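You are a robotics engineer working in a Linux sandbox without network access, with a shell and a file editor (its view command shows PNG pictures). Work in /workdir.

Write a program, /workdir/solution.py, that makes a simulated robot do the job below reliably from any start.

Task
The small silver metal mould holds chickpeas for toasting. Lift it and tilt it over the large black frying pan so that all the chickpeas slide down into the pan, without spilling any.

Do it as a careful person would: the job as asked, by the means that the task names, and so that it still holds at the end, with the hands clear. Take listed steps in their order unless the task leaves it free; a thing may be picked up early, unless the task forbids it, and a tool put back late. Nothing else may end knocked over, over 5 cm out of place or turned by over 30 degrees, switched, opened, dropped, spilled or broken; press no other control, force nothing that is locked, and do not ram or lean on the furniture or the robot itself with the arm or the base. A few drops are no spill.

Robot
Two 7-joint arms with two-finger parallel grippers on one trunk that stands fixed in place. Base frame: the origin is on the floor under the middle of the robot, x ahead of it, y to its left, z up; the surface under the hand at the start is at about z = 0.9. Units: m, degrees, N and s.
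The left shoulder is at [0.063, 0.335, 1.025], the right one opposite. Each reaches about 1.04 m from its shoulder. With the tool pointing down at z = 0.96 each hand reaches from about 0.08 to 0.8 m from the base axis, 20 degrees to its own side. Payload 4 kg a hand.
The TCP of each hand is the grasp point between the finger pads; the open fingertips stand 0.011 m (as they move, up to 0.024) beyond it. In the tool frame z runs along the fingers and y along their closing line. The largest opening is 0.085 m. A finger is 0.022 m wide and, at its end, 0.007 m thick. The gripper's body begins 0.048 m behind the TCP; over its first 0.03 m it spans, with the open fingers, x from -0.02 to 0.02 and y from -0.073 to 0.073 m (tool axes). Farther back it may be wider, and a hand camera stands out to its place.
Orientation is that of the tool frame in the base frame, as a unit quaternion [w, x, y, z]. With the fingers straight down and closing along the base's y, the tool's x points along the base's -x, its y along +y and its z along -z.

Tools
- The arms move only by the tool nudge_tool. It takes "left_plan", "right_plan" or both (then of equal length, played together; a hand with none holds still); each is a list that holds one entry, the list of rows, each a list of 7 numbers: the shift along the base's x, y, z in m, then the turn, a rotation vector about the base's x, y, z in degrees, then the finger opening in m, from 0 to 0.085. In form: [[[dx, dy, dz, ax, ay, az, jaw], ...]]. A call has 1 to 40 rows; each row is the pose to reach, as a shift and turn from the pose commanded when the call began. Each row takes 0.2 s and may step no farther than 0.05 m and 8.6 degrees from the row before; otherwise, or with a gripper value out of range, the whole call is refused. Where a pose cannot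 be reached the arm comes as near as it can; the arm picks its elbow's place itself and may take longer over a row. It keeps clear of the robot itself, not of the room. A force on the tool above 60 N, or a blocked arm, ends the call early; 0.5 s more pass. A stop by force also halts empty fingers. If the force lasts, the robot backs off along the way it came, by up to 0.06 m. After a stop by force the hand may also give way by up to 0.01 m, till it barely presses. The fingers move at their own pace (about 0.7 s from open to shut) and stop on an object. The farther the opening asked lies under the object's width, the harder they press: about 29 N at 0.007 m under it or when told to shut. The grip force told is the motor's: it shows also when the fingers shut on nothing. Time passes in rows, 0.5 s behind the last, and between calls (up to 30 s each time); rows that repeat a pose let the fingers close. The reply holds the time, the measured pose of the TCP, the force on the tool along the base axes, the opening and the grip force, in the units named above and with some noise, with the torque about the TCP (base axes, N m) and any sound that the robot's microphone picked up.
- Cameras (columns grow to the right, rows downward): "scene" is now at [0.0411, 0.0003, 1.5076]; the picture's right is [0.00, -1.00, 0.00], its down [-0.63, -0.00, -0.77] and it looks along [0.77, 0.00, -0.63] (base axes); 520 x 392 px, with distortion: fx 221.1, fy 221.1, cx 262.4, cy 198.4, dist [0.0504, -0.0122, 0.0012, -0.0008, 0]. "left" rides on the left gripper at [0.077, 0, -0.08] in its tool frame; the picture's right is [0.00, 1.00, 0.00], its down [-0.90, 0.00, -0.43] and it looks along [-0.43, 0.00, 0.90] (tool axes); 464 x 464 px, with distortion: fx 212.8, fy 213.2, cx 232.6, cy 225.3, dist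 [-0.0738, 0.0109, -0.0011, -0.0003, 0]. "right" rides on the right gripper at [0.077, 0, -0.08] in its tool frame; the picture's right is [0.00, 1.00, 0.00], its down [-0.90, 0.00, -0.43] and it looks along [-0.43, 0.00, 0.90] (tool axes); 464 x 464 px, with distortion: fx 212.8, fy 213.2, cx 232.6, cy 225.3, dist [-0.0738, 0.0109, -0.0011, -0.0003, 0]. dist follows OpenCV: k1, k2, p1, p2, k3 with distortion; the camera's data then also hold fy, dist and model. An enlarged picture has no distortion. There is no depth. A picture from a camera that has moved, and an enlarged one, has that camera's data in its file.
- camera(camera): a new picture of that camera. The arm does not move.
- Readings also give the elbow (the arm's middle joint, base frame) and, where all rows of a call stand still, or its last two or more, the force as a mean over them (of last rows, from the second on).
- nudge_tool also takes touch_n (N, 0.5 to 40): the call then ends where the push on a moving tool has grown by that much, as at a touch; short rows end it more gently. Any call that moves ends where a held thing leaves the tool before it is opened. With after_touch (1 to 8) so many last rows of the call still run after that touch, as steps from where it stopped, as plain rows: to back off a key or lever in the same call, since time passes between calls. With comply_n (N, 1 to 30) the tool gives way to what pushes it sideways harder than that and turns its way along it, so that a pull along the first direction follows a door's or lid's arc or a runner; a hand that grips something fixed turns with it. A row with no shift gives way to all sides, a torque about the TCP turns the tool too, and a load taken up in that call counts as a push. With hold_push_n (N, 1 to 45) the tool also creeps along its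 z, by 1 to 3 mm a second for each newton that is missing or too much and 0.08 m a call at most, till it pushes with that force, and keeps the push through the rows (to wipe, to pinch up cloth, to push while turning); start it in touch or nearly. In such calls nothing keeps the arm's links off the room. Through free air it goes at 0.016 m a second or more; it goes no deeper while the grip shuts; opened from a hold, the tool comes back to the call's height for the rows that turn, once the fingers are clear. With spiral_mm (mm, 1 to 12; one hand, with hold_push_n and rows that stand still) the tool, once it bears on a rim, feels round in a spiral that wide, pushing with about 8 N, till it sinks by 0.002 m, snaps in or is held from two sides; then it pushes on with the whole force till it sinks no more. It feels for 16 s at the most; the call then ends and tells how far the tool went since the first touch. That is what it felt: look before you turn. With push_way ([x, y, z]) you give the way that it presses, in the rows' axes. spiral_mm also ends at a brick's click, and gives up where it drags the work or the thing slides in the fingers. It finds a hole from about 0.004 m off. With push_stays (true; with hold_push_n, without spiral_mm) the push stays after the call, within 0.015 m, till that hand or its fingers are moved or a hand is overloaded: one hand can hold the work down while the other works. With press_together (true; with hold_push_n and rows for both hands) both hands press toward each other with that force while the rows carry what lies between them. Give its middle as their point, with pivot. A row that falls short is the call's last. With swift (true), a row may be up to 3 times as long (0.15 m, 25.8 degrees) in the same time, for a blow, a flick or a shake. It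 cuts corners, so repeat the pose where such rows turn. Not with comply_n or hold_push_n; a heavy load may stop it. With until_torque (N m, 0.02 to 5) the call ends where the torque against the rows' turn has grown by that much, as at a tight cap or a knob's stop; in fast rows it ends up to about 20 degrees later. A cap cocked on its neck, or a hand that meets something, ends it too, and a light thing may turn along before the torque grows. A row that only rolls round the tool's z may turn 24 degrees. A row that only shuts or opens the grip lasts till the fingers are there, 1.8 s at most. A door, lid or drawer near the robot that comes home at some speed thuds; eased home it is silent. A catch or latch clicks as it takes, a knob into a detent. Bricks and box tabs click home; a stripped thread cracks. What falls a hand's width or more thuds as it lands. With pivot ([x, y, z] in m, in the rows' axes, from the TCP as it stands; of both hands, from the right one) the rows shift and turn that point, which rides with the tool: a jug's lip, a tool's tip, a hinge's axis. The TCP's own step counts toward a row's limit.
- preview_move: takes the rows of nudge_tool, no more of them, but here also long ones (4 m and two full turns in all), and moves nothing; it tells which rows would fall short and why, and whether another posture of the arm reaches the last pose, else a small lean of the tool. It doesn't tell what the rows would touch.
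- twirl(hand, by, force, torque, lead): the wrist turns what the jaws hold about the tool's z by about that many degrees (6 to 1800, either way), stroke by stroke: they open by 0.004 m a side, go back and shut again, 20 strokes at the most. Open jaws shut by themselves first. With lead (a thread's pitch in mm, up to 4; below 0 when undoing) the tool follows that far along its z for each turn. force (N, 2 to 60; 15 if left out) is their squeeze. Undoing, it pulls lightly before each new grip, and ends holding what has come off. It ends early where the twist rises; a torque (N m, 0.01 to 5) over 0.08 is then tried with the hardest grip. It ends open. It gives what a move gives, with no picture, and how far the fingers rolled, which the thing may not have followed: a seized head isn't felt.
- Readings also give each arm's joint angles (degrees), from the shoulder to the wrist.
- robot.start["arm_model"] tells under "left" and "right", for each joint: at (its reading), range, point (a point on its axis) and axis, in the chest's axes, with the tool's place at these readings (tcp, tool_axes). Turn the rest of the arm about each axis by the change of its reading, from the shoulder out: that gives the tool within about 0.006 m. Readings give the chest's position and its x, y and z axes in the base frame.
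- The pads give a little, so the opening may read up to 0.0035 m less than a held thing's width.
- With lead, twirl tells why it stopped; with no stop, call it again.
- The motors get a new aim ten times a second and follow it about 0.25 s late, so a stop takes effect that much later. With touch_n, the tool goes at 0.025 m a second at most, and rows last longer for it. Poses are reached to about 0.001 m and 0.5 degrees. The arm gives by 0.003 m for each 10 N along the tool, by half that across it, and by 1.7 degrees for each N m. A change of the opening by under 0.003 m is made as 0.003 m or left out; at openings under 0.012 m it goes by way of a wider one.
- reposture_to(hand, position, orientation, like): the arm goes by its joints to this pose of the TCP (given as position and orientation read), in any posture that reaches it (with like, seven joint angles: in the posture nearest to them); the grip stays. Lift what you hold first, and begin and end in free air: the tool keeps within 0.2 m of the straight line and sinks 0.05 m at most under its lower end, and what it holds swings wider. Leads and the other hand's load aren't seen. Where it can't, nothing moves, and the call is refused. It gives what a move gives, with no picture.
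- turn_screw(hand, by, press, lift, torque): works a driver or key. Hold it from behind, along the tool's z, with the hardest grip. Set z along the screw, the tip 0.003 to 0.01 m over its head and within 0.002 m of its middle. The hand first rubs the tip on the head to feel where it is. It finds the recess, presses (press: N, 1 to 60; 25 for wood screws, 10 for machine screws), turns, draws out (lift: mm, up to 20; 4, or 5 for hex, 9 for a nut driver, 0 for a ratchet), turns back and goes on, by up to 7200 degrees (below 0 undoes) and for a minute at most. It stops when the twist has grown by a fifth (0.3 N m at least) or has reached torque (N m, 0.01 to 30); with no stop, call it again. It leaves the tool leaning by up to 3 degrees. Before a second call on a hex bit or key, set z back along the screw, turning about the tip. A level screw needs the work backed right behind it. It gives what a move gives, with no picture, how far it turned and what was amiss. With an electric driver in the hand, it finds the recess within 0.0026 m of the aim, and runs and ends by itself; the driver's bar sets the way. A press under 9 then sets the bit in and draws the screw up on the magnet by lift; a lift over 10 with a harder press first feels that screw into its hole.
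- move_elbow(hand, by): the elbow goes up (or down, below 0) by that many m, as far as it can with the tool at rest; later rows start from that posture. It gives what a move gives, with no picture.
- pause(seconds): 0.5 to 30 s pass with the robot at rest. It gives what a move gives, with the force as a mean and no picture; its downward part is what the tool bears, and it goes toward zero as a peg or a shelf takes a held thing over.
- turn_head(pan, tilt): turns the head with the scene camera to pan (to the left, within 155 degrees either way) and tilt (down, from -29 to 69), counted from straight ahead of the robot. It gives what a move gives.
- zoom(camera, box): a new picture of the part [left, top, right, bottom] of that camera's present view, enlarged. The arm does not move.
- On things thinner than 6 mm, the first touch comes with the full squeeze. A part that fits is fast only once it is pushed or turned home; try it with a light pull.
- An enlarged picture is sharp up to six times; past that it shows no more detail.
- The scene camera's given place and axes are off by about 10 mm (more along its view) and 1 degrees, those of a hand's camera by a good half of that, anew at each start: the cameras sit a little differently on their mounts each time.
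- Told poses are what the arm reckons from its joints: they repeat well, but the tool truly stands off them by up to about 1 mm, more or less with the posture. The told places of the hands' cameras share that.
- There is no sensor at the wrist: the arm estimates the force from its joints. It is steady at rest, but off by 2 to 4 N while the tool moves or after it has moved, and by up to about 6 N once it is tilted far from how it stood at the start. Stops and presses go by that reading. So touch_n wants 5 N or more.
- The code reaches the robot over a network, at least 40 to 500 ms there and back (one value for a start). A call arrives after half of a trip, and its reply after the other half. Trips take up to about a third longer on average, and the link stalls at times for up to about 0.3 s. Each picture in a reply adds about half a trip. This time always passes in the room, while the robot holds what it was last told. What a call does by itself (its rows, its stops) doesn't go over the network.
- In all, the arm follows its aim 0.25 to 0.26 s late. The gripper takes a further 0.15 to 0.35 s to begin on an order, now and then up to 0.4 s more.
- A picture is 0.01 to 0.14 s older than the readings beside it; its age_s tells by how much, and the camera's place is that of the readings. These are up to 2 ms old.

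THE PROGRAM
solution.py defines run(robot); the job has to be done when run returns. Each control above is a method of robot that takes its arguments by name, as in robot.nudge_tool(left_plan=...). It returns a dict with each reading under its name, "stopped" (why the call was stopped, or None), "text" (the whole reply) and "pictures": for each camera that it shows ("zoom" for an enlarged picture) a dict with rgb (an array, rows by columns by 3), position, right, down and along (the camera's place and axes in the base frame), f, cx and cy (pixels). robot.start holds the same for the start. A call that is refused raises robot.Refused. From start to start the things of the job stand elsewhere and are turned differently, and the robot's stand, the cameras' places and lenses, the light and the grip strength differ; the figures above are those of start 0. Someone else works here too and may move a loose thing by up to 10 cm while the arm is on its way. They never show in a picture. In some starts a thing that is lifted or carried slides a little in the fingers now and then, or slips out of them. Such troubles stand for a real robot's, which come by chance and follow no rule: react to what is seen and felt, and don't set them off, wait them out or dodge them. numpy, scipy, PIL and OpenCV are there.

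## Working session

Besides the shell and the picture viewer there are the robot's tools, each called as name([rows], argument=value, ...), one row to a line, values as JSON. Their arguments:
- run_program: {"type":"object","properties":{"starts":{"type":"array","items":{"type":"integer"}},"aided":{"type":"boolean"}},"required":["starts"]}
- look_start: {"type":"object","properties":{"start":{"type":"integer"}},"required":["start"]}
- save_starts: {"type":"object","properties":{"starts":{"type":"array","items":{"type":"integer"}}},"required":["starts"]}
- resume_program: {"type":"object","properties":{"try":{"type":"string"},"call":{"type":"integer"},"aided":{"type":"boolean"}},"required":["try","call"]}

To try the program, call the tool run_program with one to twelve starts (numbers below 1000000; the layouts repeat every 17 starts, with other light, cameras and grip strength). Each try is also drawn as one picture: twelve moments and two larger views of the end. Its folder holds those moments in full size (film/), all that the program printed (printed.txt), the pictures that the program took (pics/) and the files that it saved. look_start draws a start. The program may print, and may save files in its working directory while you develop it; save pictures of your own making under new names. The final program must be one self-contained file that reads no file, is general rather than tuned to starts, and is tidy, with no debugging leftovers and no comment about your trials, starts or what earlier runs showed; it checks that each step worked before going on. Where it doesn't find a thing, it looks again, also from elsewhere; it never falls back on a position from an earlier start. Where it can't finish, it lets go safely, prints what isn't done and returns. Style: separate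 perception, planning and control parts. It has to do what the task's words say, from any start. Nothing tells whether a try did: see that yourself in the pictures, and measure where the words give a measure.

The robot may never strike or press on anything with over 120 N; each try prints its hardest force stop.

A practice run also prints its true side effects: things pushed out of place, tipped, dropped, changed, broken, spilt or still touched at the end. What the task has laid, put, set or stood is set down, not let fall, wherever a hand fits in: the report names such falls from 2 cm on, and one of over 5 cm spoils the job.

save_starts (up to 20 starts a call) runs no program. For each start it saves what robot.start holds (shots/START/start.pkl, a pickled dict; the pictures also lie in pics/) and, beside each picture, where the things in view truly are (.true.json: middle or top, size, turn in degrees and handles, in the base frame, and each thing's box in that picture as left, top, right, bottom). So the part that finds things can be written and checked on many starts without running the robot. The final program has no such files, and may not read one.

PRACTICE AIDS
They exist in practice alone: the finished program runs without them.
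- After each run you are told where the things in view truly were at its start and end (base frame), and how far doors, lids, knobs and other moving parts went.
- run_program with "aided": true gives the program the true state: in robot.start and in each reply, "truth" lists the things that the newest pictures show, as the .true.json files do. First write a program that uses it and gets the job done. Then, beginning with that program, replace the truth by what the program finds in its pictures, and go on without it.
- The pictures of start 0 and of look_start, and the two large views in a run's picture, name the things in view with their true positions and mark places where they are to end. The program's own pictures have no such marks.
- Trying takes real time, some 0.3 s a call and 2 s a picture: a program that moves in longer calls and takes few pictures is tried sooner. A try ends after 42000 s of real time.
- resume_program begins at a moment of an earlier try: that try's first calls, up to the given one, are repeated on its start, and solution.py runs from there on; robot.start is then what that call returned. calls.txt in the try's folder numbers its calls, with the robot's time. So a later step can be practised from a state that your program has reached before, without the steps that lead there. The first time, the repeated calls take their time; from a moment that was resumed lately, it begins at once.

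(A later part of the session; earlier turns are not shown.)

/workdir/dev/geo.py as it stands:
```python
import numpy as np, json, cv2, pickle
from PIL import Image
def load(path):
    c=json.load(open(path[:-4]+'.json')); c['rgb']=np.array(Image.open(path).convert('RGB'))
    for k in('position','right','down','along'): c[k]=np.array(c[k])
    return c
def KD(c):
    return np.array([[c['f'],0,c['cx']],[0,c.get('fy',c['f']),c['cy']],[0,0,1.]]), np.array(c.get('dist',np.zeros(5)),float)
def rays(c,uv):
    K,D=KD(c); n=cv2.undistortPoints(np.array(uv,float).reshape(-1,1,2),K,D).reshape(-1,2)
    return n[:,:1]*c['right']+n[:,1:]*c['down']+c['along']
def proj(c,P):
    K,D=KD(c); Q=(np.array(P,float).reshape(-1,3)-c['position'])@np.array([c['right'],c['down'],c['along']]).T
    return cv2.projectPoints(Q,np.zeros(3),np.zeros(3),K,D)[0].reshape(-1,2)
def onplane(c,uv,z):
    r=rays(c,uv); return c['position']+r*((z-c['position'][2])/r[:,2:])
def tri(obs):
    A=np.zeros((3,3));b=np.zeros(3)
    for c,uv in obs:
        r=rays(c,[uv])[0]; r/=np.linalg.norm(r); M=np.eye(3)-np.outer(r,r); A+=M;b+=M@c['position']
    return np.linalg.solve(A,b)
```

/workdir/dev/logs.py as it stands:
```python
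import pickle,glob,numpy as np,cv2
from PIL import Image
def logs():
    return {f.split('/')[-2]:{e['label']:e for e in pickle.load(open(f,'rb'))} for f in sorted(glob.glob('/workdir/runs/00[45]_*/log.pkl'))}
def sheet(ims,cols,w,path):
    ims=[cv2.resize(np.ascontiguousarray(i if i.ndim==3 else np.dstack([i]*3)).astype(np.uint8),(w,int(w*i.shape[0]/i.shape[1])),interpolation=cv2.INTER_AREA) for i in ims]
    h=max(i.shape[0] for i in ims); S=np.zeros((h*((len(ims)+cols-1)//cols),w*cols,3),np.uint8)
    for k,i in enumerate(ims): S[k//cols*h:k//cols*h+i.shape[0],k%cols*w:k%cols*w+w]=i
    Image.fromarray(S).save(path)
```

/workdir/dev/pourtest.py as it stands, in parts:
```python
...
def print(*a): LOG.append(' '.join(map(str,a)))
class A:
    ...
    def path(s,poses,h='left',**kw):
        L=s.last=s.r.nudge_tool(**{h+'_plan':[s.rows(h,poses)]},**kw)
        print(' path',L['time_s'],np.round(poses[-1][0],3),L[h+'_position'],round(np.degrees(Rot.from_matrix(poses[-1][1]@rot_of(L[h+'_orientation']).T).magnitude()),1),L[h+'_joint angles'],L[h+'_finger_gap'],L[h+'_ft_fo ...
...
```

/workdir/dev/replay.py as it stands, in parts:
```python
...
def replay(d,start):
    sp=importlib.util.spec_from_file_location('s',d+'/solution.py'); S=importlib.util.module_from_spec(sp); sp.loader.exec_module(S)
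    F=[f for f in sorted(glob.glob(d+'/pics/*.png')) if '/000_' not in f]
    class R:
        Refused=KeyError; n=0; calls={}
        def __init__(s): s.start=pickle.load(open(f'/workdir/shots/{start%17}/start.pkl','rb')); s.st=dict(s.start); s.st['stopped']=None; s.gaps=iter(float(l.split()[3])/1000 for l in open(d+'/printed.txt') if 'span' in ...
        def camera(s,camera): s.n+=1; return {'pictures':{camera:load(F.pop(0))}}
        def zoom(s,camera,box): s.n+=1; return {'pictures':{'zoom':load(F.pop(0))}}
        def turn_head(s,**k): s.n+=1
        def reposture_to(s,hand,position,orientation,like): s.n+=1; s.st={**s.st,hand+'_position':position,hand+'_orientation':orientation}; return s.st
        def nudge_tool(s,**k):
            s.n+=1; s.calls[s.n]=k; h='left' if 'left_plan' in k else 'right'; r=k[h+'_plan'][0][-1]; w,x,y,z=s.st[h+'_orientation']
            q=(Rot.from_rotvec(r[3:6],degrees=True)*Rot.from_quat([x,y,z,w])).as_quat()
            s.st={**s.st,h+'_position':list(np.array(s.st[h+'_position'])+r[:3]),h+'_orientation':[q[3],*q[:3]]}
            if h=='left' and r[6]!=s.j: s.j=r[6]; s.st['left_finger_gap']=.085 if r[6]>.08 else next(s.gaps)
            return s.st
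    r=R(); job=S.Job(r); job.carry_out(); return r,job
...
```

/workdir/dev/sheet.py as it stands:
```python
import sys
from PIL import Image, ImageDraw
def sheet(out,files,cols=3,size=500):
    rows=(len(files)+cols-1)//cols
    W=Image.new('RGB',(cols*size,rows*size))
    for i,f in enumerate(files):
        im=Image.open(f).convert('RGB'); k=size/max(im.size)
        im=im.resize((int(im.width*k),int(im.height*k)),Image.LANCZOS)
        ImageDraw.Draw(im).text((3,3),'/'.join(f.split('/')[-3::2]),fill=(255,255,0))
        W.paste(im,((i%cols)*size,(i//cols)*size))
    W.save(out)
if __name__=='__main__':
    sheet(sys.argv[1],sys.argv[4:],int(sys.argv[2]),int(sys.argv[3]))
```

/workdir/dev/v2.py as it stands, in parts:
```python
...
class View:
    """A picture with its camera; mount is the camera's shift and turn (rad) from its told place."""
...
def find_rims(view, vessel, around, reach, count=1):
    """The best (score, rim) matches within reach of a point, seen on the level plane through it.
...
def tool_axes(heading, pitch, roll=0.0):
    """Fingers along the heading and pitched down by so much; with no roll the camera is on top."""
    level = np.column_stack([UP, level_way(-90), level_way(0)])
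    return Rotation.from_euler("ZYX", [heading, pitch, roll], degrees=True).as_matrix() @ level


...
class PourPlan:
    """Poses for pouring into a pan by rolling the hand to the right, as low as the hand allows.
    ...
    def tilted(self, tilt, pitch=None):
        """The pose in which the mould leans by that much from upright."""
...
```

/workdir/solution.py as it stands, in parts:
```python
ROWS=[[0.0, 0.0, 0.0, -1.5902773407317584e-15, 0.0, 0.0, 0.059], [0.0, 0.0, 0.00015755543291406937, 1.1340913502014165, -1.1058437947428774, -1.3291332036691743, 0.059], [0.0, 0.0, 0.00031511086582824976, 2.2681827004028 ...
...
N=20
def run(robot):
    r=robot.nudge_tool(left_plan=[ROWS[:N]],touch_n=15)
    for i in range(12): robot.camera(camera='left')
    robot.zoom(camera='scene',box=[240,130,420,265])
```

```bash
cd /workdir && tail -15 runs/016_start8/calls.txt | tr '\n' ';'; python - <<'E'
import sys,glob,json
sys.path.insert(0,'/workdir/dev')
from logs import *
fs=sorted(glob.glob('runs/016_start8/pics/*_left.png'))
print([json.load(open(f[:-4]+'.json')).get('age_s') for f in fs])
sheet([np.array(Image.open(f).convert('RGB'))[60:380,100:464] for f in fs],4,364,'/tmp/a.png')
E
```

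```text
30 66.2 s nudge_tool;31 70.9 s nudge_tool;32 70.9 s camera;33 71.0 s camera;34 71.2 s camera;35 71.3 s camera;36 71.4 s camera;37 71.5 s camera;38 71.6 s camera;39 71.7 s camera;40 71.8 s camera;41 72.0 s camera;42 72.1 s camera;43 72.2 s camera;44 72.3 s zoom;[0.051, 0.038, 0.048, 0.025, 0.035, 0.022, 0.032, 0.043, 0.03, 0.04, 0.05, 0.037]
```

View /tmp/a.png

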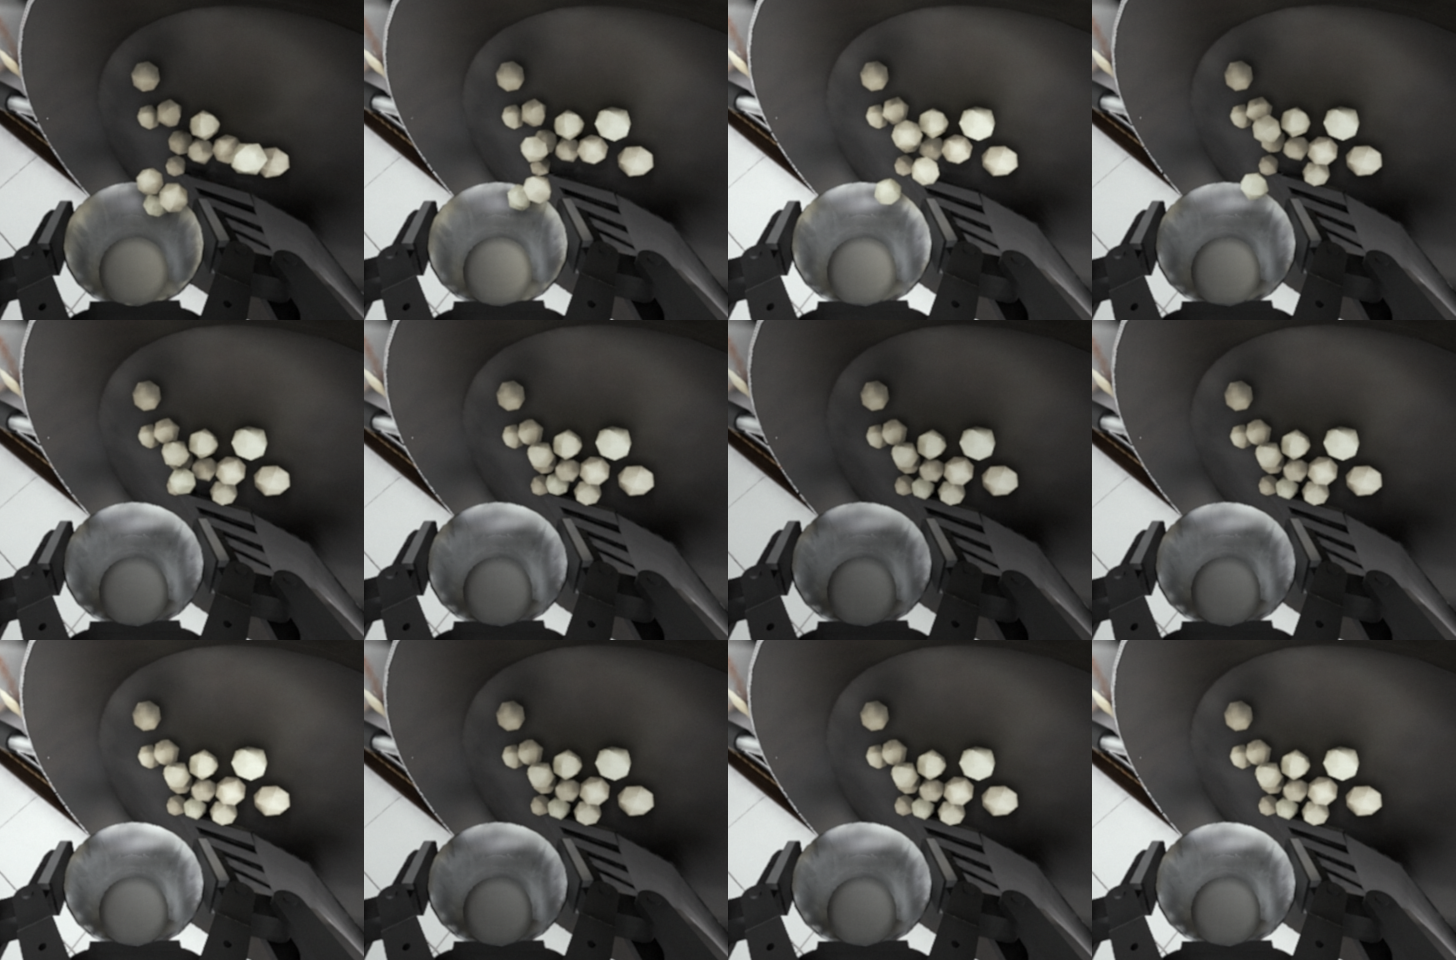

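```bash
cd /workdir && python - <<'E'
s=open('runs/011_start8/solution.py').read()
s=s[:s.index("N=99")]+'''
def run(robot):
    prev=np.zeros(7)
    for k in [3,5,7,9,11,13,15,17,19,21]:
        r=np.array(ROWS[k]); d=(Rot.from_rotvec(r[3:6],degrees=True)*Rot.from_rotvec(prev[3:6],degrees=True).inv()).as_rotvec(degrees=True)
        robot.nudge_tool(left_plan=[[[*map(float,r[:3]-prev[:3]),*map(float,d),.059]]]); prev=r
        for i in range(8): robot.camera(camera='left')
    robot.zoom(camera='scene',box=[240,130,420,265])
'''
open('solution.py','w').write(s)
E
cat > dev/film.py <<'E'
import sys,glob,json
sys.path.insert(0,'/workdir/dev')
from logs import *
fs=sorted(glob.glob(sys.argv[1]+'/pics/*_left.png')); per=int(sys.argv[2]); ims=[]; last=None
for i,f in enumerate(fs):
    im=np.array(Image.open(f).convert('RGB')); g=cv2.GaussianBlur(im.mean(-1),(0,0),2); g=g/g.mean()*70
    ch=0 if last is None else (np.abs(g-last)>35).sum()
    if i%per==0 or ch>120:
        c=im[0:420,60:464].copy(); cv2.putText(c,'%d.%d'%(i//per,i%per),(300,40),0,1.1,(255,0,0),2); ims.append(c)
    last=g
print(len(ims)); sheet(ims,int(sys.argv[3]),int(sys.argv[4]),'/tmp/a.png')
E
```

```text
(no output)
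```

resume_program(try="010_start8", call=30, aided=true)

```text
start 8: the program ran to its end; ended at 83 s after 91 calls; force stops 0; side effects: flanera tipped; flanera is still touched; picture: runs/017_start8/film.png
truly, at the start (base frame, m): flan mould middle [0.33, 0.142, 0.924], turned -46.0 degrees; large frying pan middle [0.737, -0.233, 0.951], turned -98.0 degrees; saucepan middle [0.501, -0.352, 0.967], turned 75.0 degrees; oven function knob middle [0.312, -0.173, 0.8], turned to 0.0 degrees (shut 0.0, open 180.0); oven temperature knob middle [0.312, -0.243, 0.8], turned to 0.0 degrees (shut 0.0, open 275.0); dishwasher half load button middle [0.288, 0.189, 0.783], slid to -0.0 (shut 0.0, open 0.002); dishwasher delay button middle [0.288, 0.226, 0.783], slid to -0.0 (shut 0.0, open 0.002); front left ring knob middle [0.312, -0.323, 0.8], turned to 0.0 degrees (shut 0.0, open 240.0); dishwasher start button middle [0.288, 0.091, 0.783], slid to -0.0 (shut 0.0, open 0.002)
truly, at the end (base frame, m): flan mould middle [0.737, -0.159, 0.99], turned -97.0 degrees; large frying pan middle [0.737, -0.233, 0.951], turned -98.0 degrees; slotted turner middle [0.685, -0.025, 0.951], turned -49.0 degrees; saucepan middle [0.501, -0.352, 0.967], turned 75.0 degrees; sponge middle [0.36, -0.7, 0.916]; front right ring knob middle [0.312, -0.53, 0.8], turned to 0.0 degrees (shut 0.0, open 240.0); microwave door middle [0.478, -0.884, 1.051], turned to 0.0 degrees (shut 0.0, open 100.0); back right ring knob middle [0.312, -0.461, 0.8], turned to 0.0 degrees (shut 0.0, open 240.0); back left ring knob middle [0.312, -0.392, 0.8], turned to 0.0 degrees (shut 0.0, open 240.0); oven function knob middle [0.312, -0.173, 0.8], turned to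 0.0 degrees (shut 0.0, open 180.0)
truly, parts that move: oven function knob turns from 0 (shut) to 180 (open) degrees: 0 at the start, 0 to 0 on the way, 0 at the end; oven temperature knob turns from 0 (shut) to 275 (open) degrees: 0 at the start, 0 to 0 on the way, 0 at the end; dishwasher half load button slides from 0 (shut) to 2 (open) mm: -0 at the start, -0 to -0 on the way, -0 at the end; dishwasher delay button slides from 0 (shut) to 2 (open) mm: -0 at the start, -0 to -0 on the way, -0 at the end; front left ring knob turns from 0 (shut) to 240 (open) degrees: 0 at the start, 0 to 0 on the way, 0 at the end; dishwasher start button slides from 0 (shut) to 2 (open) mm: -0 at the start, -0 to -0 on the way, -0 at the end; front right ring knob turns from 0 (shut) to 240 (open) degrees: 0 at the start, 0 to 0 on the way, 0 at the end; microwave door turns from 0 (shut) to 100 (open) degrees: 0 at the start, 0 to 0 on the way, 0 at the end
```

```bash
cd /workdir && python dev/film.py runs/017_start8 8 6 270
```

```text
14
```

View /tmp/a.png

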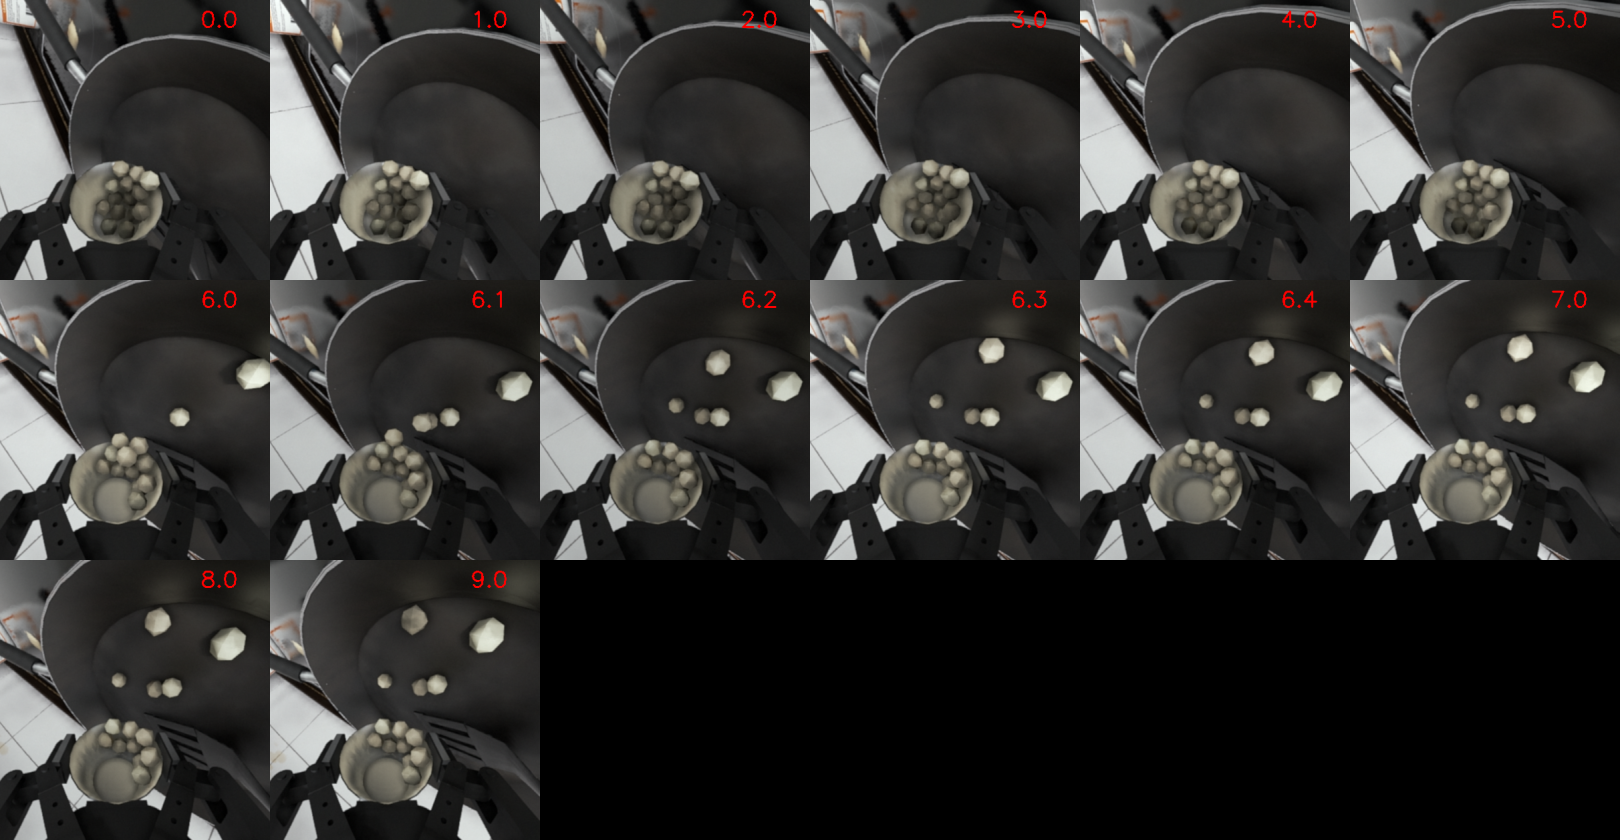

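```bash
cd /workdir && python - <<'E'
import sys,glob,json
sys.path.insert(0,'/workdir/dev')
from logs import *
from geo import *
fs=sorted(glob.glob('runs/017_start8/pics/*_left.png'))[47:53]
print([json.load(open(f[:-4]+'.json')).get('age_s') for f in fs]); print(open('runs/017_start8/calls.txt').read().split('\n')[83:91])
sheet([np.array(Image.open(f).convert('RGB'))[60:400,124:464] for f in fs],3,500,'/tmp/a.png')
c=load(fs[3]); print(c['position'], (onplane(c,[(329,205),(303,203),(263,188),(327,124),(427,158)],.917)-[.752,-.135,0]).round(3))
E
```

```text
[0.023, 0.049, 0.026, 0.023, 0.033, 0.053]
['84 76.2 s camera', '85 77.2 s nudge_tool', '86 77.3 s camera', '87 77.4 s camera', '88 77.5 s camera', '89 77.6 s camera', '90 77.8 s camera', '91 77.9 s camera']
[ 0.6112 -0.1563  1.0105] [[-0.055 -0.024  0.917]
 [-0.044 -0.036  0.917]
 [-0.032 -0.065  0.917]
 [-0.092 -0.046  0.917]
 [-0.101 -0.008  0.917]]
```

View /tmp/a.png

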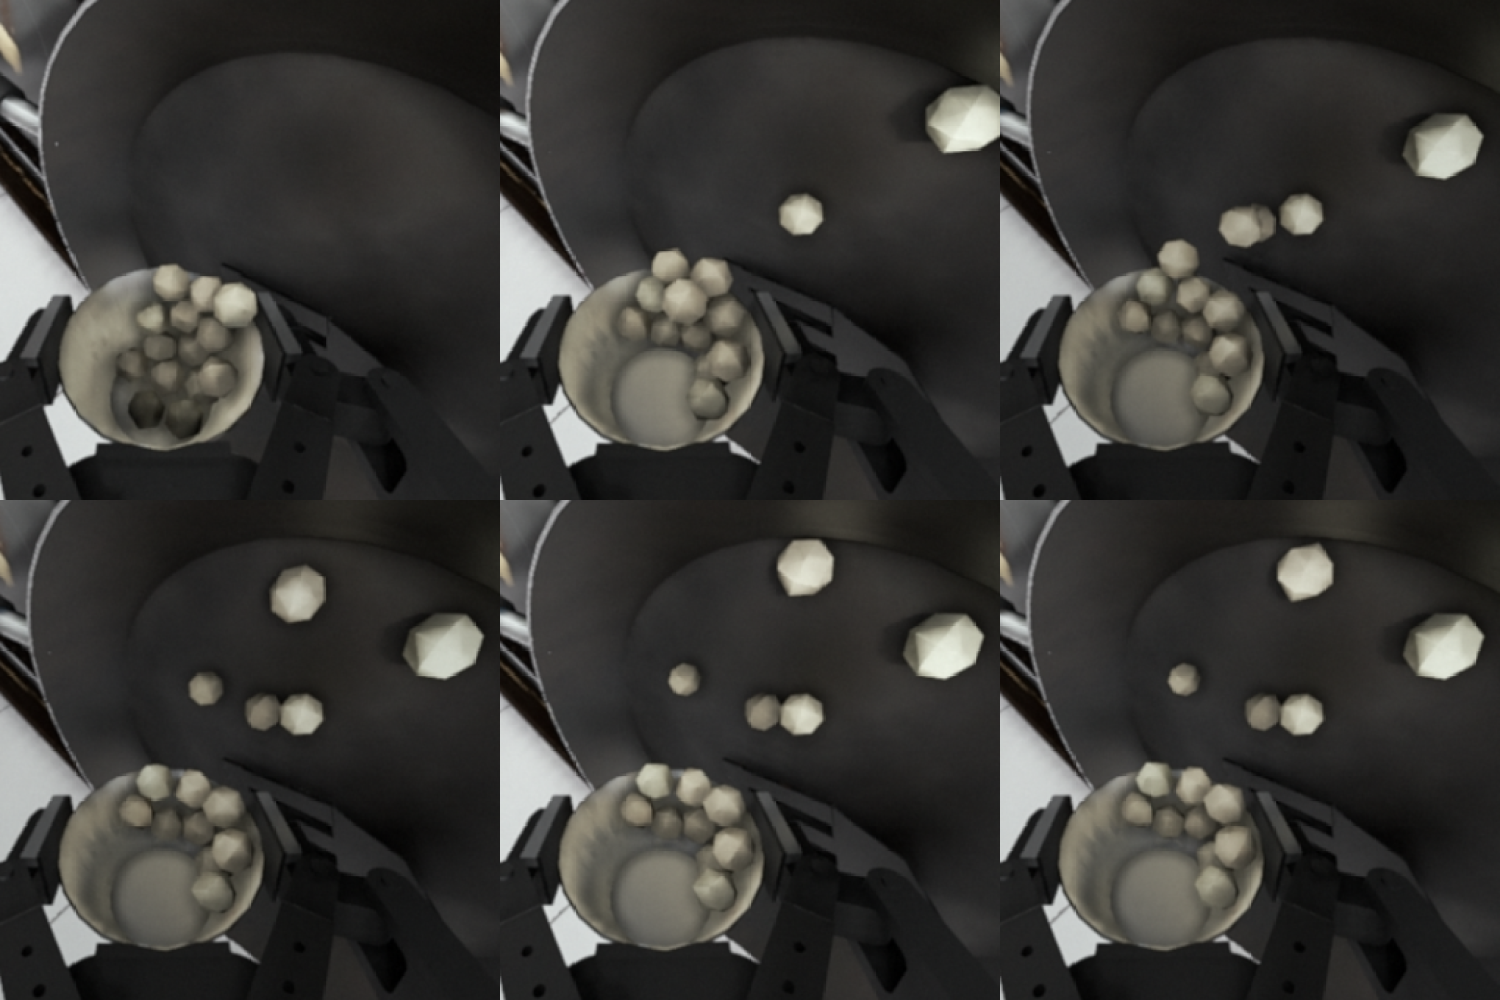

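```bash
cd /workdir && cp dev/v2.py solution.py && ls runs/015_start23/pics/*.png | xargs -n1 basename | tr '\n' ' '; python dev/sheet.py /tmp/a.png 4 400 $(ls runs/015_start23/pics/*_left.png | tail -7) $(ls runs/015_start23/pics/*_scene.png | tail -1)
```

```text
000_left.png 000_right.png 000_scene.png 005_scene.png 006_zoom.png 007_scene.png 008_zoom.png 012_left.png 015_left.png 017_left.png 020_left.png 022_left.png 031_left.png 033_left.png 036_left.png 047_left.png 056_left.png 062_scene.png 063_zoom.png 
```

View /tmp/a.png

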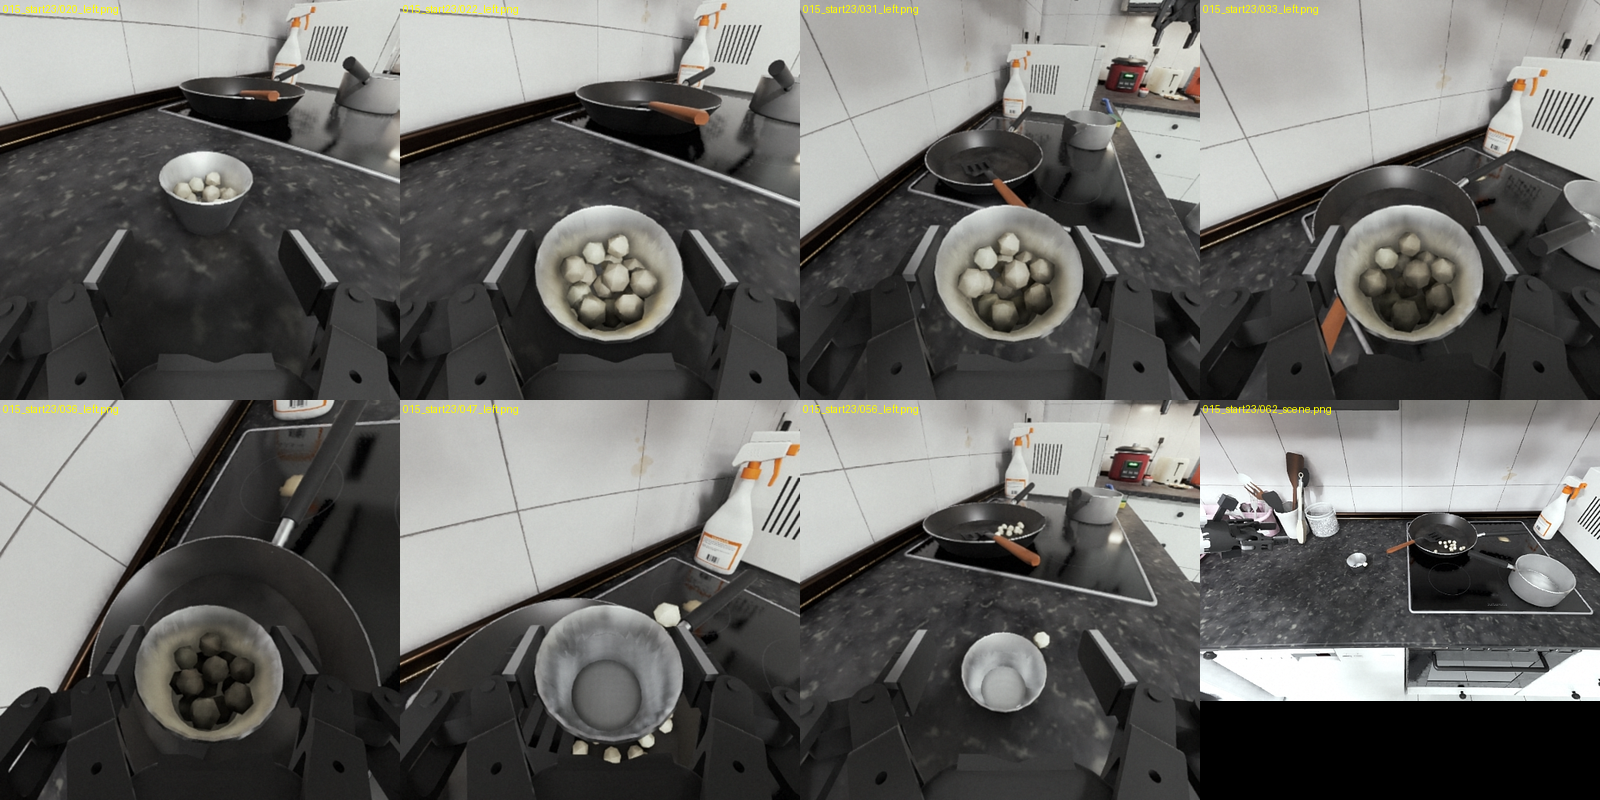

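```bash
cd /workdir && python - <<'E'
import sys,glob,json
sys.path.insert(0,'/workdir/dev'); sys.dont_write_bytecode=True
from logs import *
from geo import *
import v2 as S
d='runs/015_start23/pics/'
a=load(d+'047_left.png'); b=load(d+'056_left.png'); z=load(d+'063_zoom.png'); sc=load(d+'062_scene.png')
sheet([cv2.resize(x,(520,520),interpolation=cv2.INTER_CUBIC) for x in (a['rgb'][215:405,160:350],b['rgb'][250:380,175:305],z['rgb'][260:340,0:80])],3,520,'/tmp/a.png')
def cen(c,u,v,r=22):
    g=c['rgb'].astype(float); m=(g[...,1]-g[...,2]>8)&(g.mean(-1)>150); yy,xx=np.mgrid[:g.shape[0],:g.shape[1]]; m&=np.hypot(xx-u,yy-v)<r
    return np.array([xx[m].mean(),yy[m].mean()]),2*np.sqrt(m.sum()/np.pi)
pa,sa=cen(a,310,249); pb,sb=cen(b,281,278,13); print(pa,sa,pb,sb)
for c,p,s,guess in((a,pa,sa,None),(b,pb,sb,np.array([.58,.168,.949]))):
    v=S.View(c)
    if guess is None:
        R=np.array([c['right'],c['down'],c['along']]).T@np.array([[0,1,0],[-.9,0,-.43],[-.43,0,.9]]); guess=c['position']-R@[.077,0,-.08]+[0,0,.004]
    rim=S.find_rims(v,S.MOULD,guess,.02)[0][1]; r=rays(c,[p])[0]
    h=np.degrees(np.arctan2(c['along'][1],c['along'][0]))
    for dz in(-.008,-.004,0,.004,.008):
        P=onplane(c,[p],rim.centre[2]+dz)[0]-rim.centre; depth=(P+rim.centre-c['position'])@c['along']
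        print('dz',dz,'r %.1f ang from right finger %.0f size %.1f'%(np.hypot(*P[:2])*1000,np.degrees(np.arctan2(P[1],P[0]))-h+90,s/c['f']*depth*1000), round(rim.radius,4))
E
```

```text
[310.07006369 248.89649682] 28.277100878514442 [280.09313725 277.4754902 ] 16.11647812414279
dz -0.008 r 59.2 ang from right finger 40 size 17.9 0.0403
dz -0.004 r 55.3 ang from right finger 38 size 17.2 0.0403
dz 0 r 51.4 ang from right finger 36 size 16.5 0.0403
dz 0.004 r 47.6 ang from right finger 34 size 15.8 0.0403
dz 0.008 r 43.8 ang from right finger 31 size 15.0 0.0403
dz -0.008 r 56.4 ang from right finger 40 size 15.4 0.0403
dz -0.004 r 53.7 ang from right finger 38 size 15.0 0.0403
dz 0 r 51.2 ang from right finger 36 size 14.7 0.0403
dz 0.004 r 48.6 ang from right finger 34 size 14.3 0.0403
dz 0.008 r 46.2 ang from right finger 32 size 14.0 0.0403
```

View /tmp/a.png

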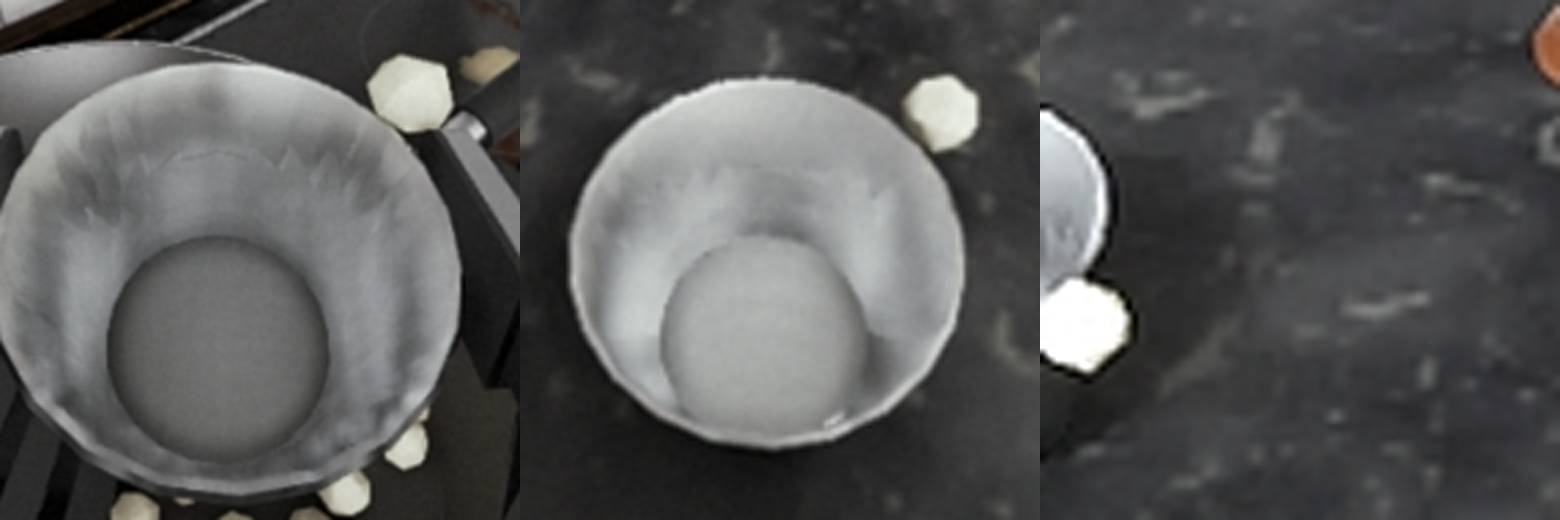

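```bash
cd /workdir && python - <<'E'
import sys,glob,json
sys.path.insert(0,'/workdir/dev'); sys.dont_write_bytecode=True
import numpy as np, v2 as S
pc=np.array([.752,-.185,.957]); plan=S.PourPlan(np.array([.063,.335,1.025]),S.Rim(pc,.148))
A0=S.tool_axes(0,15); az=np.radians(35)
loc=A0.T@(np.array([np.sin(az)*.049-.002,-np.cos(az)*.049,.004+.002]))
for t in (45,55,60,65,70,75,80,90,100,105,110,115,122):
    p=plan.tilted(t); down=A0@(p.axes.T@[0,0,-1]); print(t,((p.position+p.axes@loc-[*pc[:2],0])*1000).round(), 'down az %.0f'%np.degrees(np.arctan2(down[0],-down[1])))
E
python dev/sheet.py /tmp/a.png 4 400 $(for s in 17 18 20 22; do ls runs/015_start$s/pics/*_left.png | tail -2; done)
```

```text
45 [ -56.  -56. 1003.] down az 42
55 [-58. -47. 975.] down az 39
60 [-57. -43. 962.] down az 38
65 [-57. -38. 949.] down az 38
70 [-56. -34. 937.] down az 38
75 [-53. -30. 925.] down az 38
80 [-51. -26. 924.] down az 39
90 [-45. -18. 922.] down az 42
100 [-37. -11. 922.] down az 46
105 [-32.  -8. 923.] down az 50
110 [-27.  -5. 929.] down az 54
115 [-21.  -3. 939.] down az 59
122 [-11.  -1. 955.] down az 72
```

View /tmp/a.png

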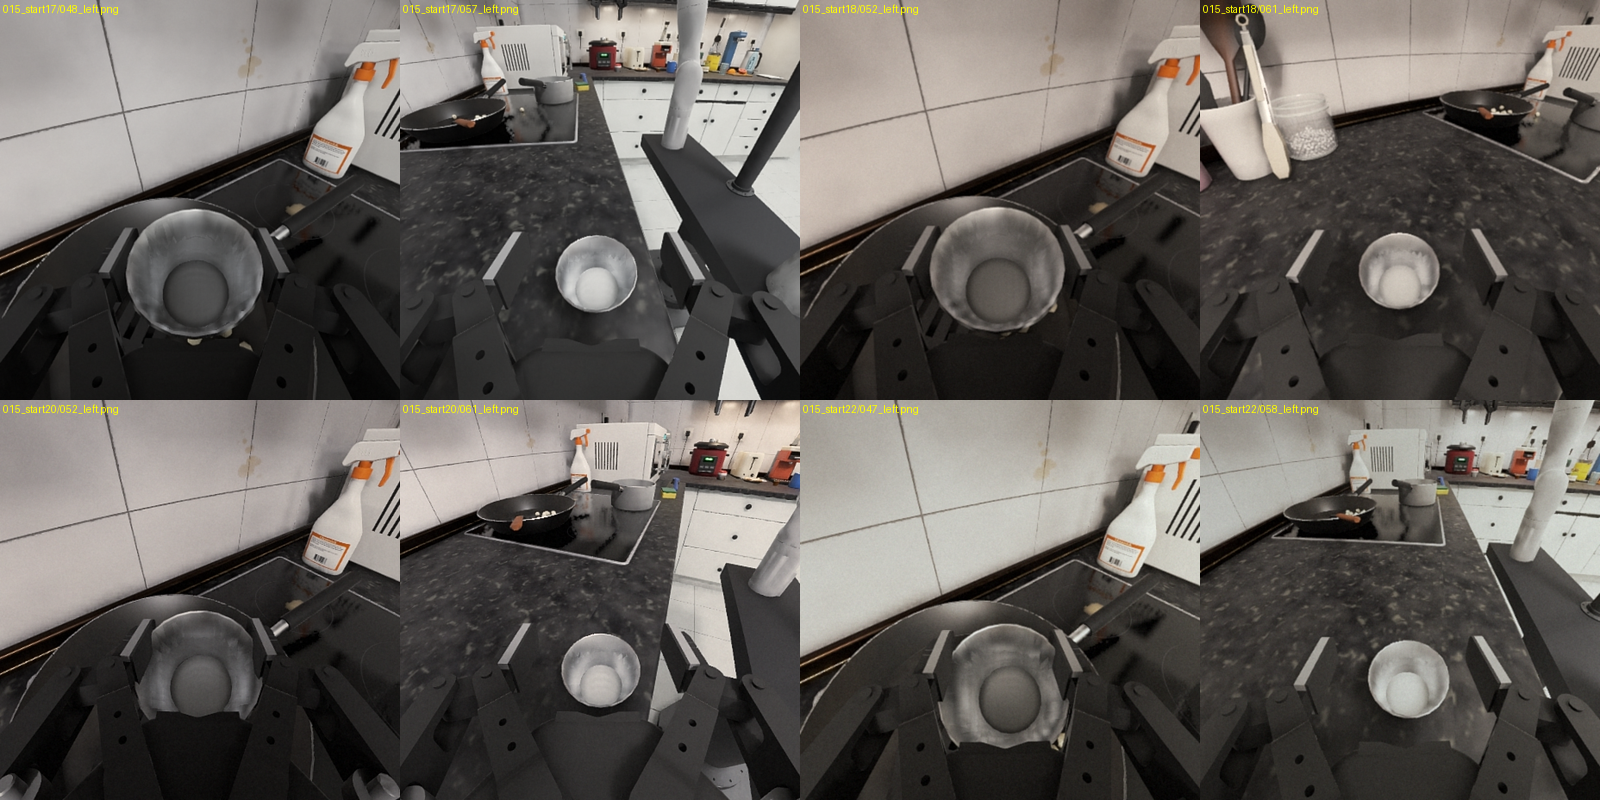

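```bash
cd /workdir && sed 's/^N=20/N=19/; s/range(12)/range(14)/' runs/016_start8/solution.py > solution.py
```

```text
(no output)
```

resume_program(try="010_start8", call=30, aided=true)

```text
start 8: the program ran to its end; ended at 72 s after 16 calls; force stops 0; side effects: flanera tipped; flanera is still touched; picture: runs/018_start8/film.png
truly, at the start (base frame, m): flan mould middle [0.33, 0.142, 0.924], turned -46.0 degrees; large frying pan middle [0.737, -0.233, 0.951], turned -98.0 degrees; saucepan middle [0.501, -0.352, 0.967], turned 75.0 degrees; oven function knob middle [0.312, -0.173, 0.8], turned to 0.0 degrees (shut 0.0, open 180.0); oven temperature knob middle [0.312, -0.243, 0.8], turned to 0.0 degrees (shut 0.0, open 275.0); dishwasher half load button middle [0.288, 0.189, 0.783], slid to -0.0 (shut 0.0, open 0.002); dishwasher delay button middle [0.288, 0.226, 0.783], slid to -0.0 (shut 0.0, open 0.002); front left ring knob middle [0.312, -0.323, 0.8], turned to 0.0 degrees (shut 0.0, open 240.0); dishwasher start button middle [0.288, 0.091, 0.783], slid to -0.0 (shut 0.0, open 0.002)
truly, at the end (base frame, m): flan mould middle [0.738, -0.156, 0.99], turned -89.0 degrees; large frying pan middle [0.737, -0.233, 0.951], turned -98.0 degrees; slotted turner middle [0.685, -0.025, 0.951], turned -49.0 degrees; saucepan middle [0.501, -0.352, 0.967], turned 75.0 degrees; sponge middle [0.36, -0.7, 0.916]; front right ring knob middle [0.312, -0.53, 0.8], turned to 0.0 degrees (shut 0.0, open 240.0); microwave door middle [0.478, -0.884, 1.051], turned to 0.0 degrees (shut 0.0, open 100.0); back right ring knob middle [0.312, -0.461, 0.8], turned to 0.0 degrees (shut 0.0, open 240.0); back left ring knob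 middle [0.312, -0.392, 0.8], turned to 0.0 degrees (shut 0.0, open 240.0); oven function knob middle [0.312, -0.173, 0.8], turned to 0.0 degrees (shut 0.0, open 180.0)
truly, parts that move: oven function knob turns from 0 (shut) to 180 (open) degrees: 0 at the start, 0 to 0 on the way, 0 at the end; oven temperature knob turns from 0 (shut) to 275 (open) degrees: 0 at the start, 0 to 0 on the way, 0 at the end; dishwasher half load button slides from 0 (shut) to 2 (open) mm: -0 at the start, -0 to -0 on the way, -0 at the end; dishwasher delay button slides from 0 (shut) to 2 (open) mm: -0 at the start, -0 to -0 on the way, -0 at the end; front left ring knob turns from 0 (shut) to 240 (open) degrees: 0 at the start, 0 to 0 on the way, 0 at the end; dishwasher start button slides from 0 (shut) to 2 (open) mm: -0 at the start, -0 to -0 on the way, -0 at the end; front right ring knob turns from 0 (shut) to 240 (open) degrees: 0 at the start, 0 to 0 on the way, 0 at the end; microwave door turns from 0 (shut) to 100 (open) degrees: 0 at the start, 0 to 0 on the way, 0 at the end
```

```bash
cd /workdir && python - <<'E'
import sys,glob,json
sys.path.insert(0,'/workdir/dev')
from logs import *
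fs=sorted(glob.glob('runs/018_start8/pics/*_left.png'))
sheet([np.array(Image.open(f).convert('RGB'))[40:420,84:464] for f in fs[:7]]+[np.array(Image.open(glob.glob('runs/018_start8/pics/*zoom.png')[0]).convert('RGB'))[:,40:432]],4,380,'/tmp/a.png')
E
```

```text
(no output)
```

View /tmp/a.png

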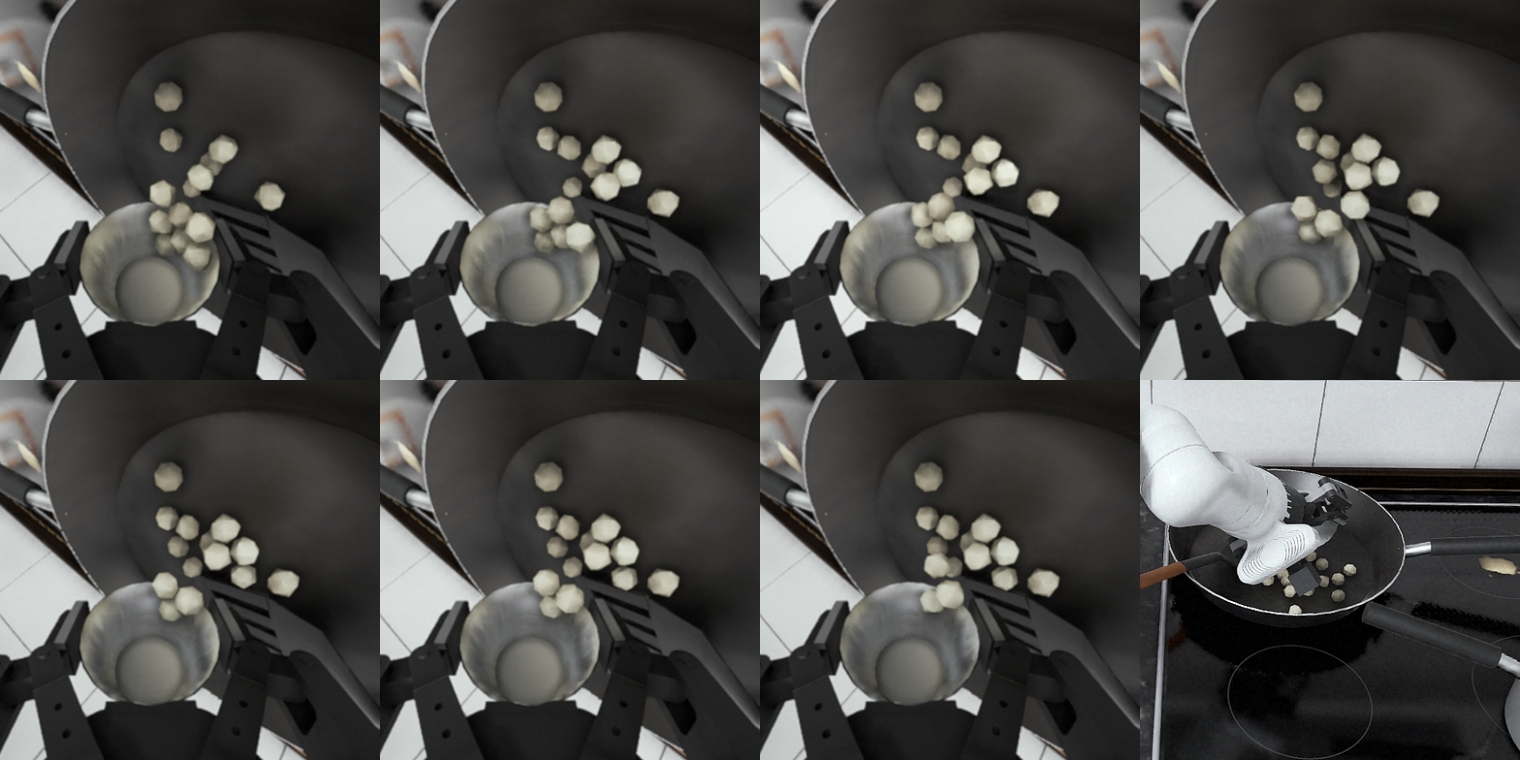

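```bash
cd /workdir && sed 's/^N=20/N=26/; s/range(12)/range(2)/; s/^    for i in range/    robot.zoom(camera="scene",box=[240,130,420,265])\n    for i in range/' runs/016_start8/solution.py > solution.py; tail -6 solution.py
```

```text
N=26
def run(robot):
    r=robot.nudge_tool(left_plan=[ROWS[:N]],touch_n=15)
    robot.zoom(camera="scene",box=[240,130,420,265])
    for i in range(2): robot.camera(camera='left')
    robot.zoom(camera='scene',box=[240,130,420,265])
```

resume_program(try="010_start8", call=30, aided=true)

```text
start 8: the program ran to its end; ended at 72 s after 5 calls; force stops 0; side effects: flanera tipped; flanera is still touched; picture: runs/019_start8/film.png
truly, at the start (base frame, m): flan mould middle [0.33, 0.142, 0.924], turned -46.0 degrees; large frying pan middle [0.737, -0.233, 0.951], turned -98.0 degrees; saucepan middle [0.501, -0.352, 0.967], turned 75.0 degrees; oven function knob middle [0.312, -0.173, 0.8], turned to 0.0 degrees (shut 0.0, open 180.0); oven temperature knob middle [0.312, -0.243, 0.8], turned to 0.0 degrees (shut 0.0, open 275.0); dishwasher half load button middle [0.288, 0.189, 0.783], slid to -0.0 (shut 0.0, open 0.002); dishwasher delay button middle [0.288, 0.226, 0.783], slid to -0.0 (shut 0.0, open 0.002); front left ring knob middle [0.312, -0.323, 0.8], turned to 0.0 degrees (shut 0.0, open 240.0); dishwasher start button middle [0.288, 0.091, 0.783], slid to -0.0 (shut 0.0, open 0.002)
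truly, at the end (base frame, m): flan mould middle [0.737, -0.161, 0.991], turned -105.0 degrees; large frying pan middle [0.737, -0.233, 0.951], turned -98.0 degrees; slotted turner middle [0.685, -0.025, 0.951], turned -49.0 degrees; saucepan middle [0.501, -0.352, 0.967], turned 75.0 degrees; sponge middle [0.36, -0.7, 0.916]; front right ring knob middle [0.312, -0.53, 0.8], turned to 0.0 degrees (shut 0.0, open 240.0); microwave door middle [0.478, -0.884, 1.051], turned to 0.0 degrees (shut 0.0, open 100.0); back right ring knob middle [0.312, -0.461, 0.8], turned to 0.0 degrees (shut 0.0, open 240.0); back left ring knob middle [0.312, -0.392, 0.8], turned to 0.0 degrees (shut 0.0, open 240.0); oven function knob middle [0.312, -0.173, 0.8], turned to 0.0 degrees (shut 0.0, open 180.0)
truly, parts that move: oven function knob turns from 0 (shut) to 180 (open) degrees: 0 at the start, 0 to 0 on the way, 0 at the end; oven temperature knob turns from 0 (shut) to 275 (open) degrees: 0 at the start, 0 to 0 on the way, 0 at the end; dishwasher half load button slides from 0 (shut) to 2 (open) mm: -0 at the start, -0 to -0 on the way, -0 at the end; dishwasher delay button slides from 0 (shut) to 2 (open) mm: -0 at the start, -0 to -0 on the way, -0 at the end; front left ring knob turns from 0 (shut) to 240 (open) degrees: 0 at the start, 0 to 0 on the way, 0 at the end; dishwasher start button slides from 0 (shut) to 2 (open) mm: -0 at the start, -0 to -0 on the way, -0 at the end; front right ring knob turns from 0 (shut) to 240 (open) degrees: 0 at the start, 0 to 0 on the way, 0 at the end; microwave door turns from 0 (shut) to 100 (open) degrees: 0 at the start, 0 to 0 on the way, 0 at the end
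```

```bash
cd /workdir && python dev/sheet.py /tmp/a.png 3 520 $(ls runs/019_start8/pics/*zoom.png | head -1) $(ls runs/019_start8/pics/*left.png | head -1) $(ls runs/010_start8/pics/*zoom.png | tail -1)
```

```text
(no output)
```

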